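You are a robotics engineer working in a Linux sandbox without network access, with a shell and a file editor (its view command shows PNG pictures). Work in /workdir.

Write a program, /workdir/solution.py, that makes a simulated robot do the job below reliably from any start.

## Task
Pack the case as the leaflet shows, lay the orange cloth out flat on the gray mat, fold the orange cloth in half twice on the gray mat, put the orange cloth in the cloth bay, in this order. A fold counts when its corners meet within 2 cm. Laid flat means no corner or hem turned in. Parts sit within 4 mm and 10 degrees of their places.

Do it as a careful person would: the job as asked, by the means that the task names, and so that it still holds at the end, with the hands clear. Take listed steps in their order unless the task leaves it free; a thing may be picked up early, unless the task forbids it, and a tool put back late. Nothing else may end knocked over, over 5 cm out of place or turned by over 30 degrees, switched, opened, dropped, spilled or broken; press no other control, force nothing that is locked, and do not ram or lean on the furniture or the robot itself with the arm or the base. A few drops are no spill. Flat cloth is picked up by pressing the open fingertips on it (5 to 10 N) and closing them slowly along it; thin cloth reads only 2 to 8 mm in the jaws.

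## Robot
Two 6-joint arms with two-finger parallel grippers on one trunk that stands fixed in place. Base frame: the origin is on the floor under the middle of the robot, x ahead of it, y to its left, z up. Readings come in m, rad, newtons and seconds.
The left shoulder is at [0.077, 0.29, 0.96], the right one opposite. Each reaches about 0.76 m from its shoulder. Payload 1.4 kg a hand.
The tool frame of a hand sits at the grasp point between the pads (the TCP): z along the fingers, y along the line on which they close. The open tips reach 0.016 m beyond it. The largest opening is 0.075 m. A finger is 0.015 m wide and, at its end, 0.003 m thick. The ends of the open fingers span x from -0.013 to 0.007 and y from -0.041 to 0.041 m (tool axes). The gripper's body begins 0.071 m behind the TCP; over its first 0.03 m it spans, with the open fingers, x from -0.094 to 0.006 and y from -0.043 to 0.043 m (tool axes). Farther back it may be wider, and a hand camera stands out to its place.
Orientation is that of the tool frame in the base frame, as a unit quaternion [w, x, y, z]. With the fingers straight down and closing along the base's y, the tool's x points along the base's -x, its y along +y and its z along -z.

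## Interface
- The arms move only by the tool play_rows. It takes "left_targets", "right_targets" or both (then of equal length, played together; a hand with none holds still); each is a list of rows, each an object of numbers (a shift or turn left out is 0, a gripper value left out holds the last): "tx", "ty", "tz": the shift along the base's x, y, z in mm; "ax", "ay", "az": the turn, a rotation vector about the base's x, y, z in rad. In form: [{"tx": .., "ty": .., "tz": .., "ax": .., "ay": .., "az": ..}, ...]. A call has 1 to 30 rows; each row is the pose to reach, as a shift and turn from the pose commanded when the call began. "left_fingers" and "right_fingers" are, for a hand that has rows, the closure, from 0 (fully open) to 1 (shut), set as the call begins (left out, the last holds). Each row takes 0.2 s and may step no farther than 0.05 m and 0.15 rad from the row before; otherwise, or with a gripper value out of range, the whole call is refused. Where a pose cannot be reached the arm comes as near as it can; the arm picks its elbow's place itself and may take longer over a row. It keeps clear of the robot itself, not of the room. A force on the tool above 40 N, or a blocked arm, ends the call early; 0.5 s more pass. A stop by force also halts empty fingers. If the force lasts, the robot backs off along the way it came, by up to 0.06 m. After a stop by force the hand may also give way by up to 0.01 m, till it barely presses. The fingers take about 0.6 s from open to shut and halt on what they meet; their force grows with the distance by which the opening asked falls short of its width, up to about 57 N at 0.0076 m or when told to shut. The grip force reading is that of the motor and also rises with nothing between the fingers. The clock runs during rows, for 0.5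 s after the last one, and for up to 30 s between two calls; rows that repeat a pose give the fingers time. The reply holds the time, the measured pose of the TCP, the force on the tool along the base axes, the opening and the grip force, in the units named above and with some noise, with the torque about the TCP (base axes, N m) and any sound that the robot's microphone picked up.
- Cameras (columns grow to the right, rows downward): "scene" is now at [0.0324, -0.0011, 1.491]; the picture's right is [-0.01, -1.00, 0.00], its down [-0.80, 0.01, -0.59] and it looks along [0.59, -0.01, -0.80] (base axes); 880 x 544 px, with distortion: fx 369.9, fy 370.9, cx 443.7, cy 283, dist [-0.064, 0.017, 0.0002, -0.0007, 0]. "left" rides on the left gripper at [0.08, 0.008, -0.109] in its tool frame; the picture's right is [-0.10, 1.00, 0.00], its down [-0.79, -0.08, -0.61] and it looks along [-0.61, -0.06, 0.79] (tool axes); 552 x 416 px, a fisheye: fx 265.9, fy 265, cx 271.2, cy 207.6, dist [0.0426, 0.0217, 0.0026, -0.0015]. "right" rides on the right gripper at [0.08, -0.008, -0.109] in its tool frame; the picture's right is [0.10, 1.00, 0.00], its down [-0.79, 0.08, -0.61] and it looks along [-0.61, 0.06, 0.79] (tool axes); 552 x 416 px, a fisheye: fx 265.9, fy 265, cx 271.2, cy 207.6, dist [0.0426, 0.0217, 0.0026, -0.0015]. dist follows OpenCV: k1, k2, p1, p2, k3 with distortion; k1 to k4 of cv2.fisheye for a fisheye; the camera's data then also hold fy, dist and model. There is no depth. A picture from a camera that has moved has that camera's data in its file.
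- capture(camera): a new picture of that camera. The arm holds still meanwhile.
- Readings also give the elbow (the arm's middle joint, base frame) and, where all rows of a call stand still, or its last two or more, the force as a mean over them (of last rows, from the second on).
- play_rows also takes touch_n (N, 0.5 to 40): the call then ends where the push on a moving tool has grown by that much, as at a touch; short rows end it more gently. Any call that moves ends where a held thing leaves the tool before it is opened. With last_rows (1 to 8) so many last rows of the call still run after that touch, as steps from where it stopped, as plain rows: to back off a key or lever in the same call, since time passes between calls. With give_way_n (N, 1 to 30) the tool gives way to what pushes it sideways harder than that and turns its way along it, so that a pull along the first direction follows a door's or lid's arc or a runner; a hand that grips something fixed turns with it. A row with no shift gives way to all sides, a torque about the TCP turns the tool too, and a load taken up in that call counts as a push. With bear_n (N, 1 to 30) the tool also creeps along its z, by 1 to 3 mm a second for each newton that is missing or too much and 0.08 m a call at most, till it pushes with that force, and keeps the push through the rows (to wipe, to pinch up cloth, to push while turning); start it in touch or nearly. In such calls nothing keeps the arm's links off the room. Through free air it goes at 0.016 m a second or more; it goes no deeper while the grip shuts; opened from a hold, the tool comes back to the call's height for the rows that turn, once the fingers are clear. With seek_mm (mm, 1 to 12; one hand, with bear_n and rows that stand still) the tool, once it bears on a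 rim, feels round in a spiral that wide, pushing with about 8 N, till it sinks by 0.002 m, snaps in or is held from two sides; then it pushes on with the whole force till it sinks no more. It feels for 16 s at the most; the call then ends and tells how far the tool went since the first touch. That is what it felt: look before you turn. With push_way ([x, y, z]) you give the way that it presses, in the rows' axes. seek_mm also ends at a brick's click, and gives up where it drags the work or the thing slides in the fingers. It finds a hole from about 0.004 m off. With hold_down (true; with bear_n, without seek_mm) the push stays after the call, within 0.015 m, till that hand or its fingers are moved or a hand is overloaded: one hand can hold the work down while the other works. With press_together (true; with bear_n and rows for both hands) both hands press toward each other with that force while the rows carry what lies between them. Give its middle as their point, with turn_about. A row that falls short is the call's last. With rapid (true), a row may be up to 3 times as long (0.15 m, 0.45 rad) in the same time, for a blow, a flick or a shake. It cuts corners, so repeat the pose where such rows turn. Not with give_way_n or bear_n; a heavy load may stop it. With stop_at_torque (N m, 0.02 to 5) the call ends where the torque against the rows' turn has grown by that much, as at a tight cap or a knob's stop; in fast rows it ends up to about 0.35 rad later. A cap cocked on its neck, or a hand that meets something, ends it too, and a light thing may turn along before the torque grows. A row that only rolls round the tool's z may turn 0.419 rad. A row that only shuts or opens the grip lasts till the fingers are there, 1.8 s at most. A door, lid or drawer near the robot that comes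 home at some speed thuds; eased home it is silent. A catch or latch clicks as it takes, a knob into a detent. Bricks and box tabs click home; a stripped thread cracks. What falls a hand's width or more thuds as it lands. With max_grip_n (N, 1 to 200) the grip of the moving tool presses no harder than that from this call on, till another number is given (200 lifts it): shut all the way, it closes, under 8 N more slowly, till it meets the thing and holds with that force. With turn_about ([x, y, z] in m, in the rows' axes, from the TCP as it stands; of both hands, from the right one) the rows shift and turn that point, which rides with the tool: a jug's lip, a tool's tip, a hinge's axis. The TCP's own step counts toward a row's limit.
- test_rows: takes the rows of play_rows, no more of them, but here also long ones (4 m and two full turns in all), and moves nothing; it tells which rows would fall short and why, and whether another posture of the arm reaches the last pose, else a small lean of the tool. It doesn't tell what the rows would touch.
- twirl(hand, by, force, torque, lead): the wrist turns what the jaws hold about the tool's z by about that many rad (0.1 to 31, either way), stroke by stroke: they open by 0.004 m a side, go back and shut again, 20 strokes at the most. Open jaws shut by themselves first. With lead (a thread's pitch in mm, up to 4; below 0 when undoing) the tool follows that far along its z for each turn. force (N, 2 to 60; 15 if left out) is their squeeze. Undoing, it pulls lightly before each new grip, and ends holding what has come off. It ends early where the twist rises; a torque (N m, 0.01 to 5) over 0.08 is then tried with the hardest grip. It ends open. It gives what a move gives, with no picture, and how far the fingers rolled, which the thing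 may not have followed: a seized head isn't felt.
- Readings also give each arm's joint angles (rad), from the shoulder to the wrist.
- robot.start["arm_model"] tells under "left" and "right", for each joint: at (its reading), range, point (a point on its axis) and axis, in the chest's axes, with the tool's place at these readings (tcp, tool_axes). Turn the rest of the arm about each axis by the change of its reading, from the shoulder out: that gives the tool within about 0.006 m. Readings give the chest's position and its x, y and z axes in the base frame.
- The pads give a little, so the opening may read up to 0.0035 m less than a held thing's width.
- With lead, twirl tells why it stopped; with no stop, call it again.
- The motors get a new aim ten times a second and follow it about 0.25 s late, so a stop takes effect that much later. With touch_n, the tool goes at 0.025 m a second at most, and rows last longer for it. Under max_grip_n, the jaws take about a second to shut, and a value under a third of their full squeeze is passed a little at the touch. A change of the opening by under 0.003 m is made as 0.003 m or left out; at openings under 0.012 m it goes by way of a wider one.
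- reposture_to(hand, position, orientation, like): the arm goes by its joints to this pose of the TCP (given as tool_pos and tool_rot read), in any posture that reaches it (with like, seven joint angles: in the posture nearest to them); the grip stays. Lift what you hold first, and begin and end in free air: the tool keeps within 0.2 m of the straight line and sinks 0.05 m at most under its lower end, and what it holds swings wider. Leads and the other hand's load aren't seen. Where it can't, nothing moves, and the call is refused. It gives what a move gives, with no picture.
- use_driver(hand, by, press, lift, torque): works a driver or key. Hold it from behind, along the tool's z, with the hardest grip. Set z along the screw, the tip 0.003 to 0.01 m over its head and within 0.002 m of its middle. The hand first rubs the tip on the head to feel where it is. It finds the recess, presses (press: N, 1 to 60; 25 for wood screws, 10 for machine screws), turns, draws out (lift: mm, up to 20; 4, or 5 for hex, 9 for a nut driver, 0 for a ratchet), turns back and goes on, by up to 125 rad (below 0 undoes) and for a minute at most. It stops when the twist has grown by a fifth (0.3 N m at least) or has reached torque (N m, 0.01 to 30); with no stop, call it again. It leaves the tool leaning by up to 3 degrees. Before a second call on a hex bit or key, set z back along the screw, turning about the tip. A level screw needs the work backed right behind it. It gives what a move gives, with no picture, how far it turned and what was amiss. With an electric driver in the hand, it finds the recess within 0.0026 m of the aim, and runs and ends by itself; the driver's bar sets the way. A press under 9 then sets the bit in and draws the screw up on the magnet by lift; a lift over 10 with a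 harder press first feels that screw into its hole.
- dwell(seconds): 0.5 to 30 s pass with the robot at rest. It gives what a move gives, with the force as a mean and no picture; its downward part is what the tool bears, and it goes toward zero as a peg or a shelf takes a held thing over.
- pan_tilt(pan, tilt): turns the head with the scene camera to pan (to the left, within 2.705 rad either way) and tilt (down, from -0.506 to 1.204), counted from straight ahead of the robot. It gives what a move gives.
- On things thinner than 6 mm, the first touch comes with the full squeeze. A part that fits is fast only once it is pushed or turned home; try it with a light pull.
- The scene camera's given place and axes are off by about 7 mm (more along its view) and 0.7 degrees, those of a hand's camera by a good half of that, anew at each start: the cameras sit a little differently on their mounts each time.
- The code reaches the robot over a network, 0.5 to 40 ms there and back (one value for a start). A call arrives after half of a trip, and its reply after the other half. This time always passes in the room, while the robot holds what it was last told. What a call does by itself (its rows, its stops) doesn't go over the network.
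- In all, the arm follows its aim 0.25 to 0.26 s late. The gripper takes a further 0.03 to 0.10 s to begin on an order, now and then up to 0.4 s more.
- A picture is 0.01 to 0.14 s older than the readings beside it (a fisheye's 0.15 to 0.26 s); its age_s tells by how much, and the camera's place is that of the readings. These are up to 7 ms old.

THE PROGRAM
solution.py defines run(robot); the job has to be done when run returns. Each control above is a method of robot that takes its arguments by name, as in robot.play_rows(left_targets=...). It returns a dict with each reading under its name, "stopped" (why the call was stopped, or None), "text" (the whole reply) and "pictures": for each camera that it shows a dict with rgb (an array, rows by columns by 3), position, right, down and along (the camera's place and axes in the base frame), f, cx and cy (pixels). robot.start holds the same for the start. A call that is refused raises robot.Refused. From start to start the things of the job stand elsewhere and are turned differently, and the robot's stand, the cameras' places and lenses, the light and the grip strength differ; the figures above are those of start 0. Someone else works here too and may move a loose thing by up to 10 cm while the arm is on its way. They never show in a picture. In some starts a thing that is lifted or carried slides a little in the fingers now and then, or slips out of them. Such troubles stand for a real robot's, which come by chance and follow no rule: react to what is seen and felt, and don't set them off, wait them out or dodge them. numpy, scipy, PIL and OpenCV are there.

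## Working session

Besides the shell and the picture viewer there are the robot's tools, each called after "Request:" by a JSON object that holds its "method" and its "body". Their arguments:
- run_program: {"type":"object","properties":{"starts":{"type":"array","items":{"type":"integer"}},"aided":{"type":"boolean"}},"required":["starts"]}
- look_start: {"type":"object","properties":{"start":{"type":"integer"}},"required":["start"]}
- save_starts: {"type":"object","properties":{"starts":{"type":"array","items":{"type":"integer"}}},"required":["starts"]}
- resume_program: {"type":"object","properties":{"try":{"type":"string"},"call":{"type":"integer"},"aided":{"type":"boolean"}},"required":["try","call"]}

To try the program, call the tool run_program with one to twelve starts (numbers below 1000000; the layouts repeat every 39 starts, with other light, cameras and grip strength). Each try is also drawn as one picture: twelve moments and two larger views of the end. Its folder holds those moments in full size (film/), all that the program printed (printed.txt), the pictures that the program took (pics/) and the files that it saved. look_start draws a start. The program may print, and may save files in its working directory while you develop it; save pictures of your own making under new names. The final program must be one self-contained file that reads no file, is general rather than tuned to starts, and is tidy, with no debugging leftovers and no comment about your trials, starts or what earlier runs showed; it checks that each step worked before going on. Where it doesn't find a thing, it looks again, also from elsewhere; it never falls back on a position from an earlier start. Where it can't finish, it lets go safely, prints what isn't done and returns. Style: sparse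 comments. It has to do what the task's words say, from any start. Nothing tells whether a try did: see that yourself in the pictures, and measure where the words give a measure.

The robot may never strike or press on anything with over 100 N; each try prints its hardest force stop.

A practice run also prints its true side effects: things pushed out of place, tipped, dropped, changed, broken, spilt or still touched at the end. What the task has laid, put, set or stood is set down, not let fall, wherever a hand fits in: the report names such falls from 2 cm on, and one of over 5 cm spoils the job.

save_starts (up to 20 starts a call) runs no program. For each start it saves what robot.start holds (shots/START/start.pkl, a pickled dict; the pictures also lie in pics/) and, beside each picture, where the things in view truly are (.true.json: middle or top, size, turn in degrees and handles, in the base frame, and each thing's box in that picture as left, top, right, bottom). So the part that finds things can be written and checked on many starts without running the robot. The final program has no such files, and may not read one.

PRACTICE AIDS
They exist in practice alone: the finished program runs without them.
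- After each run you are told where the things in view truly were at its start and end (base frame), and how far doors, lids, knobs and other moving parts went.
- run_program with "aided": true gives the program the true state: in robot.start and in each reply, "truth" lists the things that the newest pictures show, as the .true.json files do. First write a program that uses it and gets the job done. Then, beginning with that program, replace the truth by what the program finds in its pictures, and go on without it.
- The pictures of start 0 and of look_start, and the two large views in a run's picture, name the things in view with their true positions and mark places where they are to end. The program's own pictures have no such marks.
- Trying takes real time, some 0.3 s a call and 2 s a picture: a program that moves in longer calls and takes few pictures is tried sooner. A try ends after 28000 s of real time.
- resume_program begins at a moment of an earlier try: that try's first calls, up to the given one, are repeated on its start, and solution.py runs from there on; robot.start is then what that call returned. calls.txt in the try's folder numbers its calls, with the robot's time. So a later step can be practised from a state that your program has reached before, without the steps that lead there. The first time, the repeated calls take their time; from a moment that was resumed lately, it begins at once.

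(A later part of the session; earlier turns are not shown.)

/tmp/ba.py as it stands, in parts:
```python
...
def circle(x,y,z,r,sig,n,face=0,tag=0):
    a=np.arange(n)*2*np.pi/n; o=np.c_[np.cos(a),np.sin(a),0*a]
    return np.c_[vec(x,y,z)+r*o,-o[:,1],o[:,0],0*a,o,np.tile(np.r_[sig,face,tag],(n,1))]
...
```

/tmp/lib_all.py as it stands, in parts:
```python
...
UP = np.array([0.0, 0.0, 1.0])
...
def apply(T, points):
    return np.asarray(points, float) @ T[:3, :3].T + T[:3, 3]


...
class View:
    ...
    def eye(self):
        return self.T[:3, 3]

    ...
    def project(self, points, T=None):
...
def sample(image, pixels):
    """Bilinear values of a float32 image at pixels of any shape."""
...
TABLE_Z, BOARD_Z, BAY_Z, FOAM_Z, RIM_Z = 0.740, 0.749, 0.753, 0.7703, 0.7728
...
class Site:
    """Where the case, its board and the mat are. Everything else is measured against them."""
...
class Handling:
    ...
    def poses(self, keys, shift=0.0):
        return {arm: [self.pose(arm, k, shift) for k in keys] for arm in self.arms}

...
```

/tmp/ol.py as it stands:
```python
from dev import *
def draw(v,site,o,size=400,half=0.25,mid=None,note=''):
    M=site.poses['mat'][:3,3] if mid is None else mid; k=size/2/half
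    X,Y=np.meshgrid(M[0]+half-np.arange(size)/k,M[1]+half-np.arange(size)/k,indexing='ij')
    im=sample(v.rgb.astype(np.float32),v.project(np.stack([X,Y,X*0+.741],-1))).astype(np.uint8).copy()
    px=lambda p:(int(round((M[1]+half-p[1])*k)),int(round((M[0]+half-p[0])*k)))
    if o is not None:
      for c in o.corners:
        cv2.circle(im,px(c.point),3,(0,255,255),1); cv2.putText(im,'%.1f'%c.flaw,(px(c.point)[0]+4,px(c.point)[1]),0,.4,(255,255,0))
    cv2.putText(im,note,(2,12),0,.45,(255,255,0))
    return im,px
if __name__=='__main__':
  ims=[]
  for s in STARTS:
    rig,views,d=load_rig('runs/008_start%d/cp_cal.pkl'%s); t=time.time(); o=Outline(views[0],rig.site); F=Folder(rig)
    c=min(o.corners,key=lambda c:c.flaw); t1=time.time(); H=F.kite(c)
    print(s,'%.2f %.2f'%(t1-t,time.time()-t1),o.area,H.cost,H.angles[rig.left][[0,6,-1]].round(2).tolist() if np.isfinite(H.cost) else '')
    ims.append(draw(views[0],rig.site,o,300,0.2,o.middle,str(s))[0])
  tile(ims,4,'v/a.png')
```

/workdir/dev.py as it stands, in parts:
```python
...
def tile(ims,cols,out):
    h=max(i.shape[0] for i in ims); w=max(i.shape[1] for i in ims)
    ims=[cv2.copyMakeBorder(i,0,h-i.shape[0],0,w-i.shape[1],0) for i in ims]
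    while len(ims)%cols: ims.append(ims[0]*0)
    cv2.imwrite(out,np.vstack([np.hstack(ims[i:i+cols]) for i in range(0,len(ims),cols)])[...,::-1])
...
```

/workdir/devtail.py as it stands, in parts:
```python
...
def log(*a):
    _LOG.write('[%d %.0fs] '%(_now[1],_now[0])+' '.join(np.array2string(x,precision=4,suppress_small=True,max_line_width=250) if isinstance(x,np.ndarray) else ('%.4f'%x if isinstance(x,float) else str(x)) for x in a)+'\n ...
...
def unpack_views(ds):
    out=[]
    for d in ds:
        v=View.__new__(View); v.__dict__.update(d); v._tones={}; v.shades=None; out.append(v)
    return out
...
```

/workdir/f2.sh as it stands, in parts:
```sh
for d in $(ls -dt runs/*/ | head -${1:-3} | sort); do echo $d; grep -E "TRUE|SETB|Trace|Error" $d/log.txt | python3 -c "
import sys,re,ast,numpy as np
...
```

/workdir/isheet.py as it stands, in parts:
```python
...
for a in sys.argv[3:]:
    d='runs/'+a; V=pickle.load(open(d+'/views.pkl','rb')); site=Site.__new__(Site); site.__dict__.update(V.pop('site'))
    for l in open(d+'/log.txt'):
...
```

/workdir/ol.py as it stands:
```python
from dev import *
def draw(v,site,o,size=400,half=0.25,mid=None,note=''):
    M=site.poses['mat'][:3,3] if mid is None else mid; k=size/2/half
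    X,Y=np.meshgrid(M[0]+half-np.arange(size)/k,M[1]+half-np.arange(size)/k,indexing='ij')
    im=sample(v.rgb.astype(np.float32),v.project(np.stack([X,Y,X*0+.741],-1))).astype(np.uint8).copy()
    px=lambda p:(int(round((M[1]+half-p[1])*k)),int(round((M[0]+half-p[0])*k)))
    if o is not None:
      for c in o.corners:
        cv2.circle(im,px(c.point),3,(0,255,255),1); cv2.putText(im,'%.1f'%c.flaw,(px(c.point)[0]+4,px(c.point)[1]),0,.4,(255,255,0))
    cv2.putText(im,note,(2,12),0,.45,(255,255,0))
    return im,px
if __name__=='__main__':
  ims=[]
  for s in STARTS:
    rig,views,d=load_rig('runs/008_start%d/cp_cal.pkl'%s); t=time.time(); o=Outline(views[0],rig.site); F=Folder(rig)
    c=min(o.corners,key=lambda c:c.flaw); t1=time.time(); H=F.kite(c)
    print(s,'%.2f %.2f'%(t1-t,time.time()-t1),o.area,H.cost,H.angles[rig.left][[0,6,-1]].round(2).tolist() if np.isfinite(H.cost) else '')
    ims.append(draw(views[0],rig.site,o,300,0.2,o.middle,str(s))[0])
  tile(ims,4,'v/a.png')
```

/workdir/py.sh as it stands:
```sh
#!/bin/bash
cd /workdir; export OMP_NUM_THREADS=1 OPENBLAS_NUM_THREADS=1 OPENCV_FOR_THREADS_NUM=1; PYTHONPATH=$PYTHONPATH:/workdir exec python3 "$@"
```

View /workdir/v/a.png

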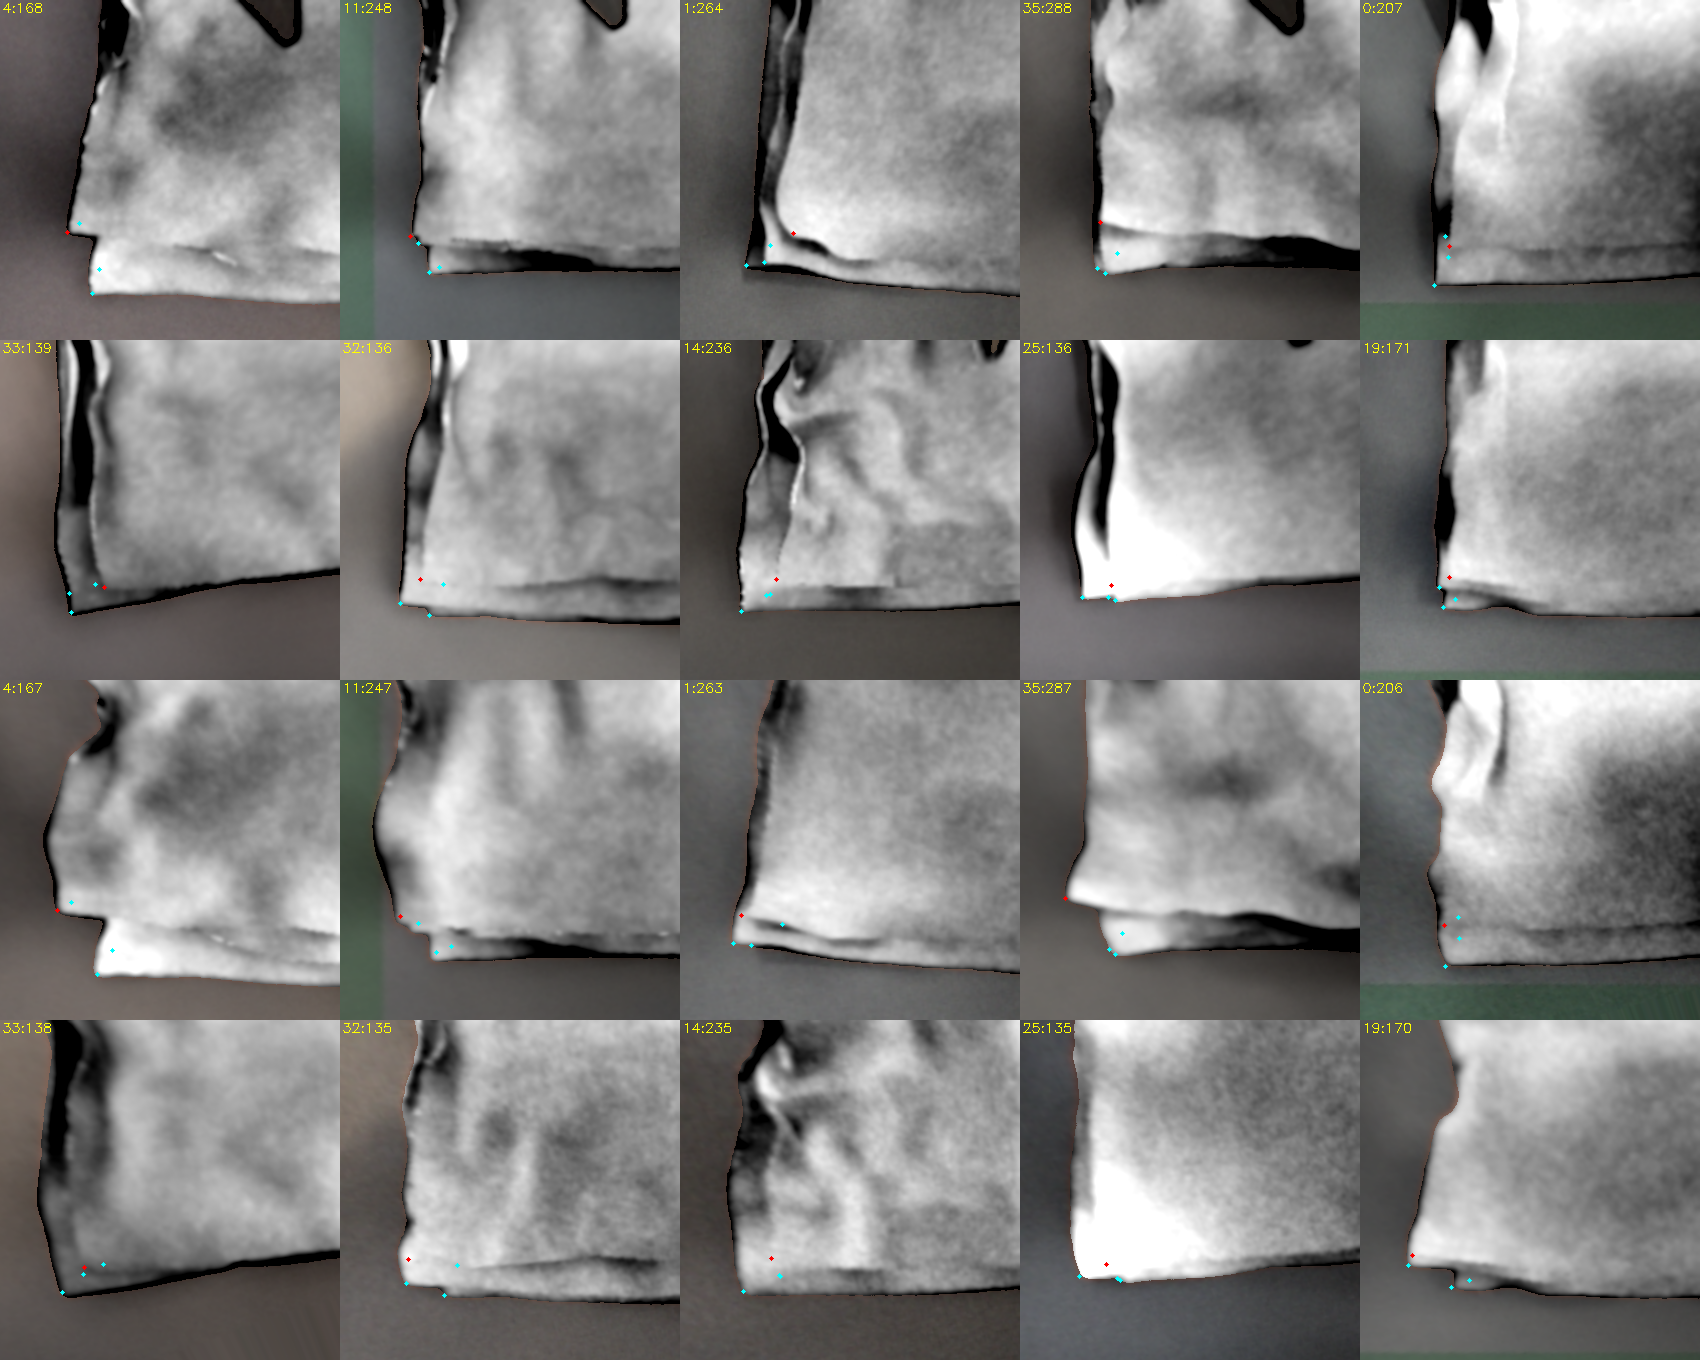

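```bash
cd /workdir; for s in 0 1 4 7 11 14 25 32 33 35; do echo -n "$s: "; sed -n '/checkpoint f1/,$p' runs/049_start$s/log.txt | grep -E "s\] (bay)? TRUE|s\] bay TRUE|in bay| area" | head -4 | sed 's/corners.*//; s/.*area.*\[/[/; s/^\[[0-9]* [0-9]*s\]//; s/TRUE open [0-9.]*//; s/in bay [0-9.]* \[[^]]*\] \[[^]]*\]//' | tr '\n' ' '; echo; done; cat > /tmp/tb.py <<'E'
from ol import *
import re,ast
ims=[]
for s in (0,1,11,14,25,32,33,35):
    run='runs/049_start%d'%s
    V=pickle.load(open(run+'/views.pkl','rb')); site=Site.__new__(Site); site.__dict__.update(V.pop('site')); txt=open(run+'/log.txt').read()
    m=re.search(r'\[(\d+) \d+s\] bay TRUE open \S+ top \S+ corners (.*)',txt); k=int(m[1])
    c=np.array(ast.literal_eval(m[2]))/1000
    c=apply(site.poses['mat'],c)+TABLE_Z*UP
    v=unpack_views([V[k]])[0]; mid=c.mean(0)+(0.06,-0.06,0); size=340; half=0.1; kk=size/2/half
    X,Y=np.meshgrid(mid[0]+half-np.arange(size)/kk,mid[1]+half-np.arange(size)/kk,indexing='ij')
    im=sample(v.rgb.astype(np.float32),v.project(np.stack([X,Y,X*0+.758],-1)))
    g=im[...,0]; o=(im[...,0]>1.5*im[...,2]); m=np.median(g[o]) if o.any() else 100
    e=np.clip((np.log(cv2.GaussianBlur(g,(0,0),1.2)+1)-np.log(m))*330+150,0,255); im=np.where(o[...,None],e[...,None],im).astype(np.uint8).copy()
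    for p in c:
        q=v.eye+(p-v.eye)*(.758-v.eye[2])/(p[2]-v.eye[2]); cv2.circle(im,(int((mid[1]+half-q[1])*kk),int((mid[0]+half-q[0])*kk)),2,(255,0,0) if p[2]==c[:,2].max() else (0,255,255),-1)
    cv2.putText(im,'%d:%d'%(s,k),(2,12),0,.45,(255,255,0)); ims.append(im)
tile(ims,4,'v/a.png')
E
./py.sh /tmp/tb.py
```

```text
0:    top 0.7680  [140 119 141 132]  bay  top 0.7750    [0.1462 0.1249 0.1457 0.1311] 
1:    top 0.7660  [140 134 130 133]  bay  top 0.7780    [0.1209 0.1265 0.1426 0.1514] 
4:    top 0.7730  [133 134 140 119]  bay  top 0.7710    [0.1291 0.1335 0.1376 0.121 ] 
7:    top 0.7760  [133 117 140 130]  bay  top 0.7790    [0.1332 0.1254 0.1399 0.1296] 
11:    top 0.7630  [141 129 133 125]  bay  top 0.7770    [0.1402 0.1341 0.1326 0.134 ] 
14:    top 0.7640  [125 210 121 266]    top 0.7620  [217 262 207 262] 
25:    top 0.7660  [129 130 124 138]  bay  top 0.7760    [0.1233 0.1317 0.1359 0.1334] 
32:    top 0.7620  [141 138 125 134]  bay  top 0.7750    [0.1395 0.1282 0.1366 0.1321] 
33:    top 0.7640  [127 128 129 132]  bay  top 0.7710    [0.1178 0.1273 0.1358 0.1421] 
35:    top 0.7780  [128 131 119 119]  bay  top 0.7850    [0.129  0.1317 0.123  0.1262] 
```

View /workdir/v/a.png

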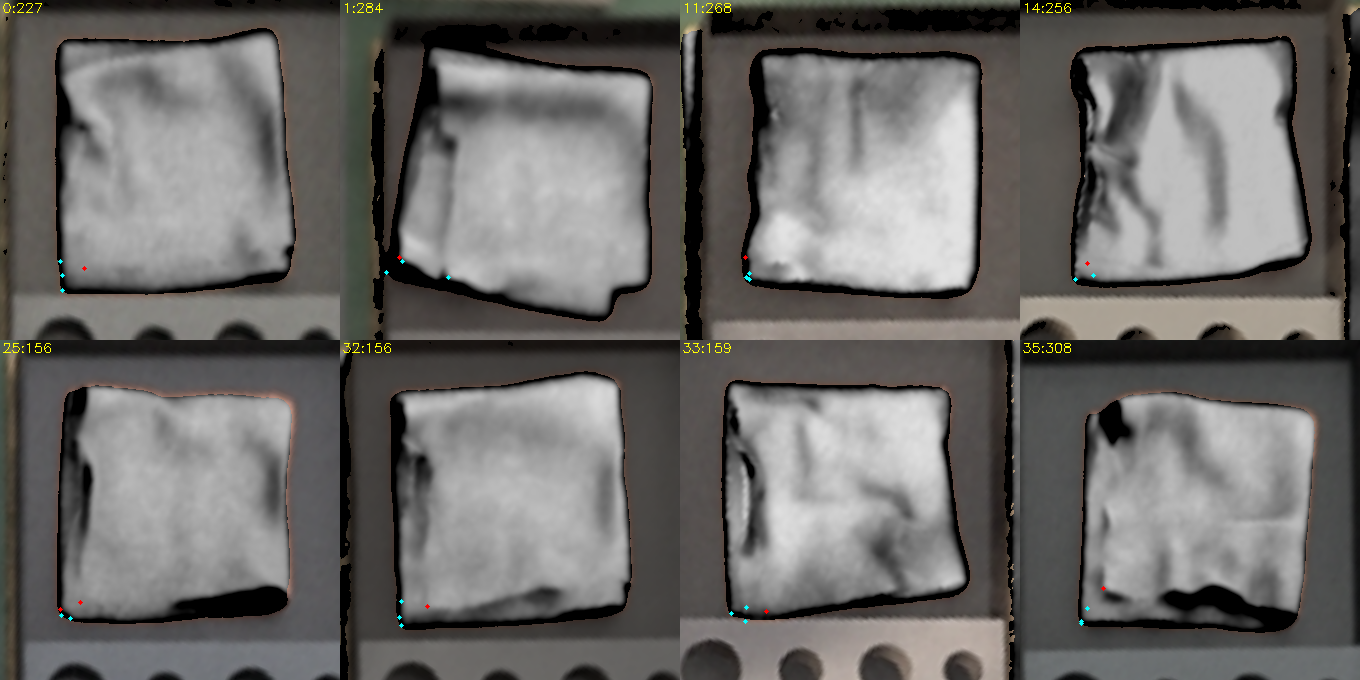

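```bash
cd /workdir; cat > /tmp/st.py <<'E'
import sys,re,glob,ast,numpy as np
for d in sorted(glob.glob('runs/0[34]*')):
    if not glob.glob(d+'/log.txt'): continue
    base=None; out=''
    for l in open(d+'/log.txt'):
        m=re.match(r'\[(\d+) \d+s\] (.*?) ?TRUE open (\S+) top \S+ corners (.*)',l)
        if m:
            c=np.array(ast.literal_eval(m[4])); note=m[2].strip(); last=c
            if base is not None:
                if note in('shut','held','arrived','opened','bay'):
                    r=(c[o]-c[o[0]])-(base[o]-base[o[0]]); out+=' %s %d/%d'%(note[:3],r[2,1],r[3,1])
                if note=='bay' or not note:
                    if 'arr' in out and 'bay' in out: print(d[5:],out)
                    base=None
        elif 'checkpoint f2' in l: base=last; o=np.argsort(last[:,2]); out=''
E
python3 /tmp/st.py
```

```text
037_start19  shu -3/0 arr -17/-13 ope -14/-9 bay -14/-9
037_start8  shu 1/2 arr -2/-5 ope -2/-5 bay -1/-5
038_start14  shu -17/-6 arr -27/-26 ope -29/-26 bay -27/-27
038_start19  shu -3/-13 arr -5/-14 ope -5/-12 bay -5/-12
043_start1  shu -15/-9 arr -12/-8 bay -11/-7
043_start10  shu 0/-5 arr 0/-9 bay 0/-9
043_start12  shu -8/-7 arr -10/-9 bay -7/-7
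043_start13  shu -6/-23 arr -6/-20 bay -4/-16
043_start5  shu -2/-16 arr 5/-15 bay 4/-19
044_start15  hel 1/-1 shu 0/-1 arr 6/-1 bay 7/0
044_start16  hel 0/1 shu 0/0 arr -1/-4 bay -1/-4
044_start17  hel -2/-2 shu -4/-2 arr -11/0 bay -15/0
044_start18  hel 1/-2 shu 0/-2 arr -5/-9 bay -5/-8
044_start20  hel 0/0 shu 0/0 arr -23/-25 bay -21/-24
044_start21  hel 1/0 shu 0/-1 arr 4/-6 bay 3/-9
044_start23  hel 0/-2 shu 0/-2 arr -8/-10 bay -9/-11
044_start24  hel -1/-4 shu -1/-5 arr -4/-8 bay -5/-8
044_start29  hel 1/1 shu 0/1 arr -4/0 bay -3/1
```

```bash
cd /workdir; cat /tmp/dr.py | head -30; for r in 040 041 042 043 044 046 047 048; do python3 /tmp/dr.py $r 2>/dev/null | head -4 | cut -c1-200; done
```

```text
import sys,re,glob,ast,numpy as np
for run in sys.argv[1:]:
 for d in sorted(glob.glob('runs/%s*'%run)):
  order=None; st=None
  for l in open(d+'/log.txt'):
    m=re.match(r'\[(\d+) \d+s\] (.*?) ?TRUE open (\S+) top \S+ corners (.*)',l)
    if m:
        c=np.array(ast.literal_eval(m[4])); note=m[2].strip(); last=c
        if st=='f1':
            out+=' %s %s'%(note[:3],(c-b0)[order[0],:2])
            if note=='': st=None; print(d[5:],out)
        if note=='': b0=c
    elif 'checkpoint flat' in l:
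        k=np.argsort(last[:,0]); near=k[:2][np.argsort(last[k[:2],1])]; far=k[2:][np.argsort(last[k[2:],1])]; order=[far[1],near[1],near[0],far[0]]
    elif 'checkpoint f1' in l: st='f1'; out=''
    elif st=='f1' and ('  carried' in l or '  shut' in l): w=l.split(); out+=' {%.1f@%.0f}'%(float(w[4])*1000,float(w[5]))
043_start1  {3.6@14} shu [0 0] {3.4@12} arr [0 1] {24.2@0}  [0 1]
043_start10  {3.3@11} shu [0 1] {3.0@10} arr [0 6] {24.1@0}  [0 6]
043_start12  {3.4@17} shu [0 1] {3.2@17} arr [2 6] {24.3@0}  [1 6]
043_start13  {2.8@10} shu [1 0] {2.8@10} arr [2 8] {23.7@0}  [1 8]
044_start15  {2.3@52} shu [1 0] {2.2@52} top [1 0] {2.2@52} arr [1 3] {24.2@0}  [1 3]
044_start16  {3.1@10} shu [1 1] {3.1@10} top [1 4] {3.1@10} arr [1 5] {24.2@0}  [1 5]
044_start17  {3.4@11} shu [1 0] {3.4@10} top [1 2] {3.4@9} arr [1 3] {24.1@0}  [0 3]
044_start18  {2.6@19} shu [ 2 -1] {2.6@19} top [2 8] {2.5@18} arr [ 2 10] {23.5@0}  [ 2 10]
```

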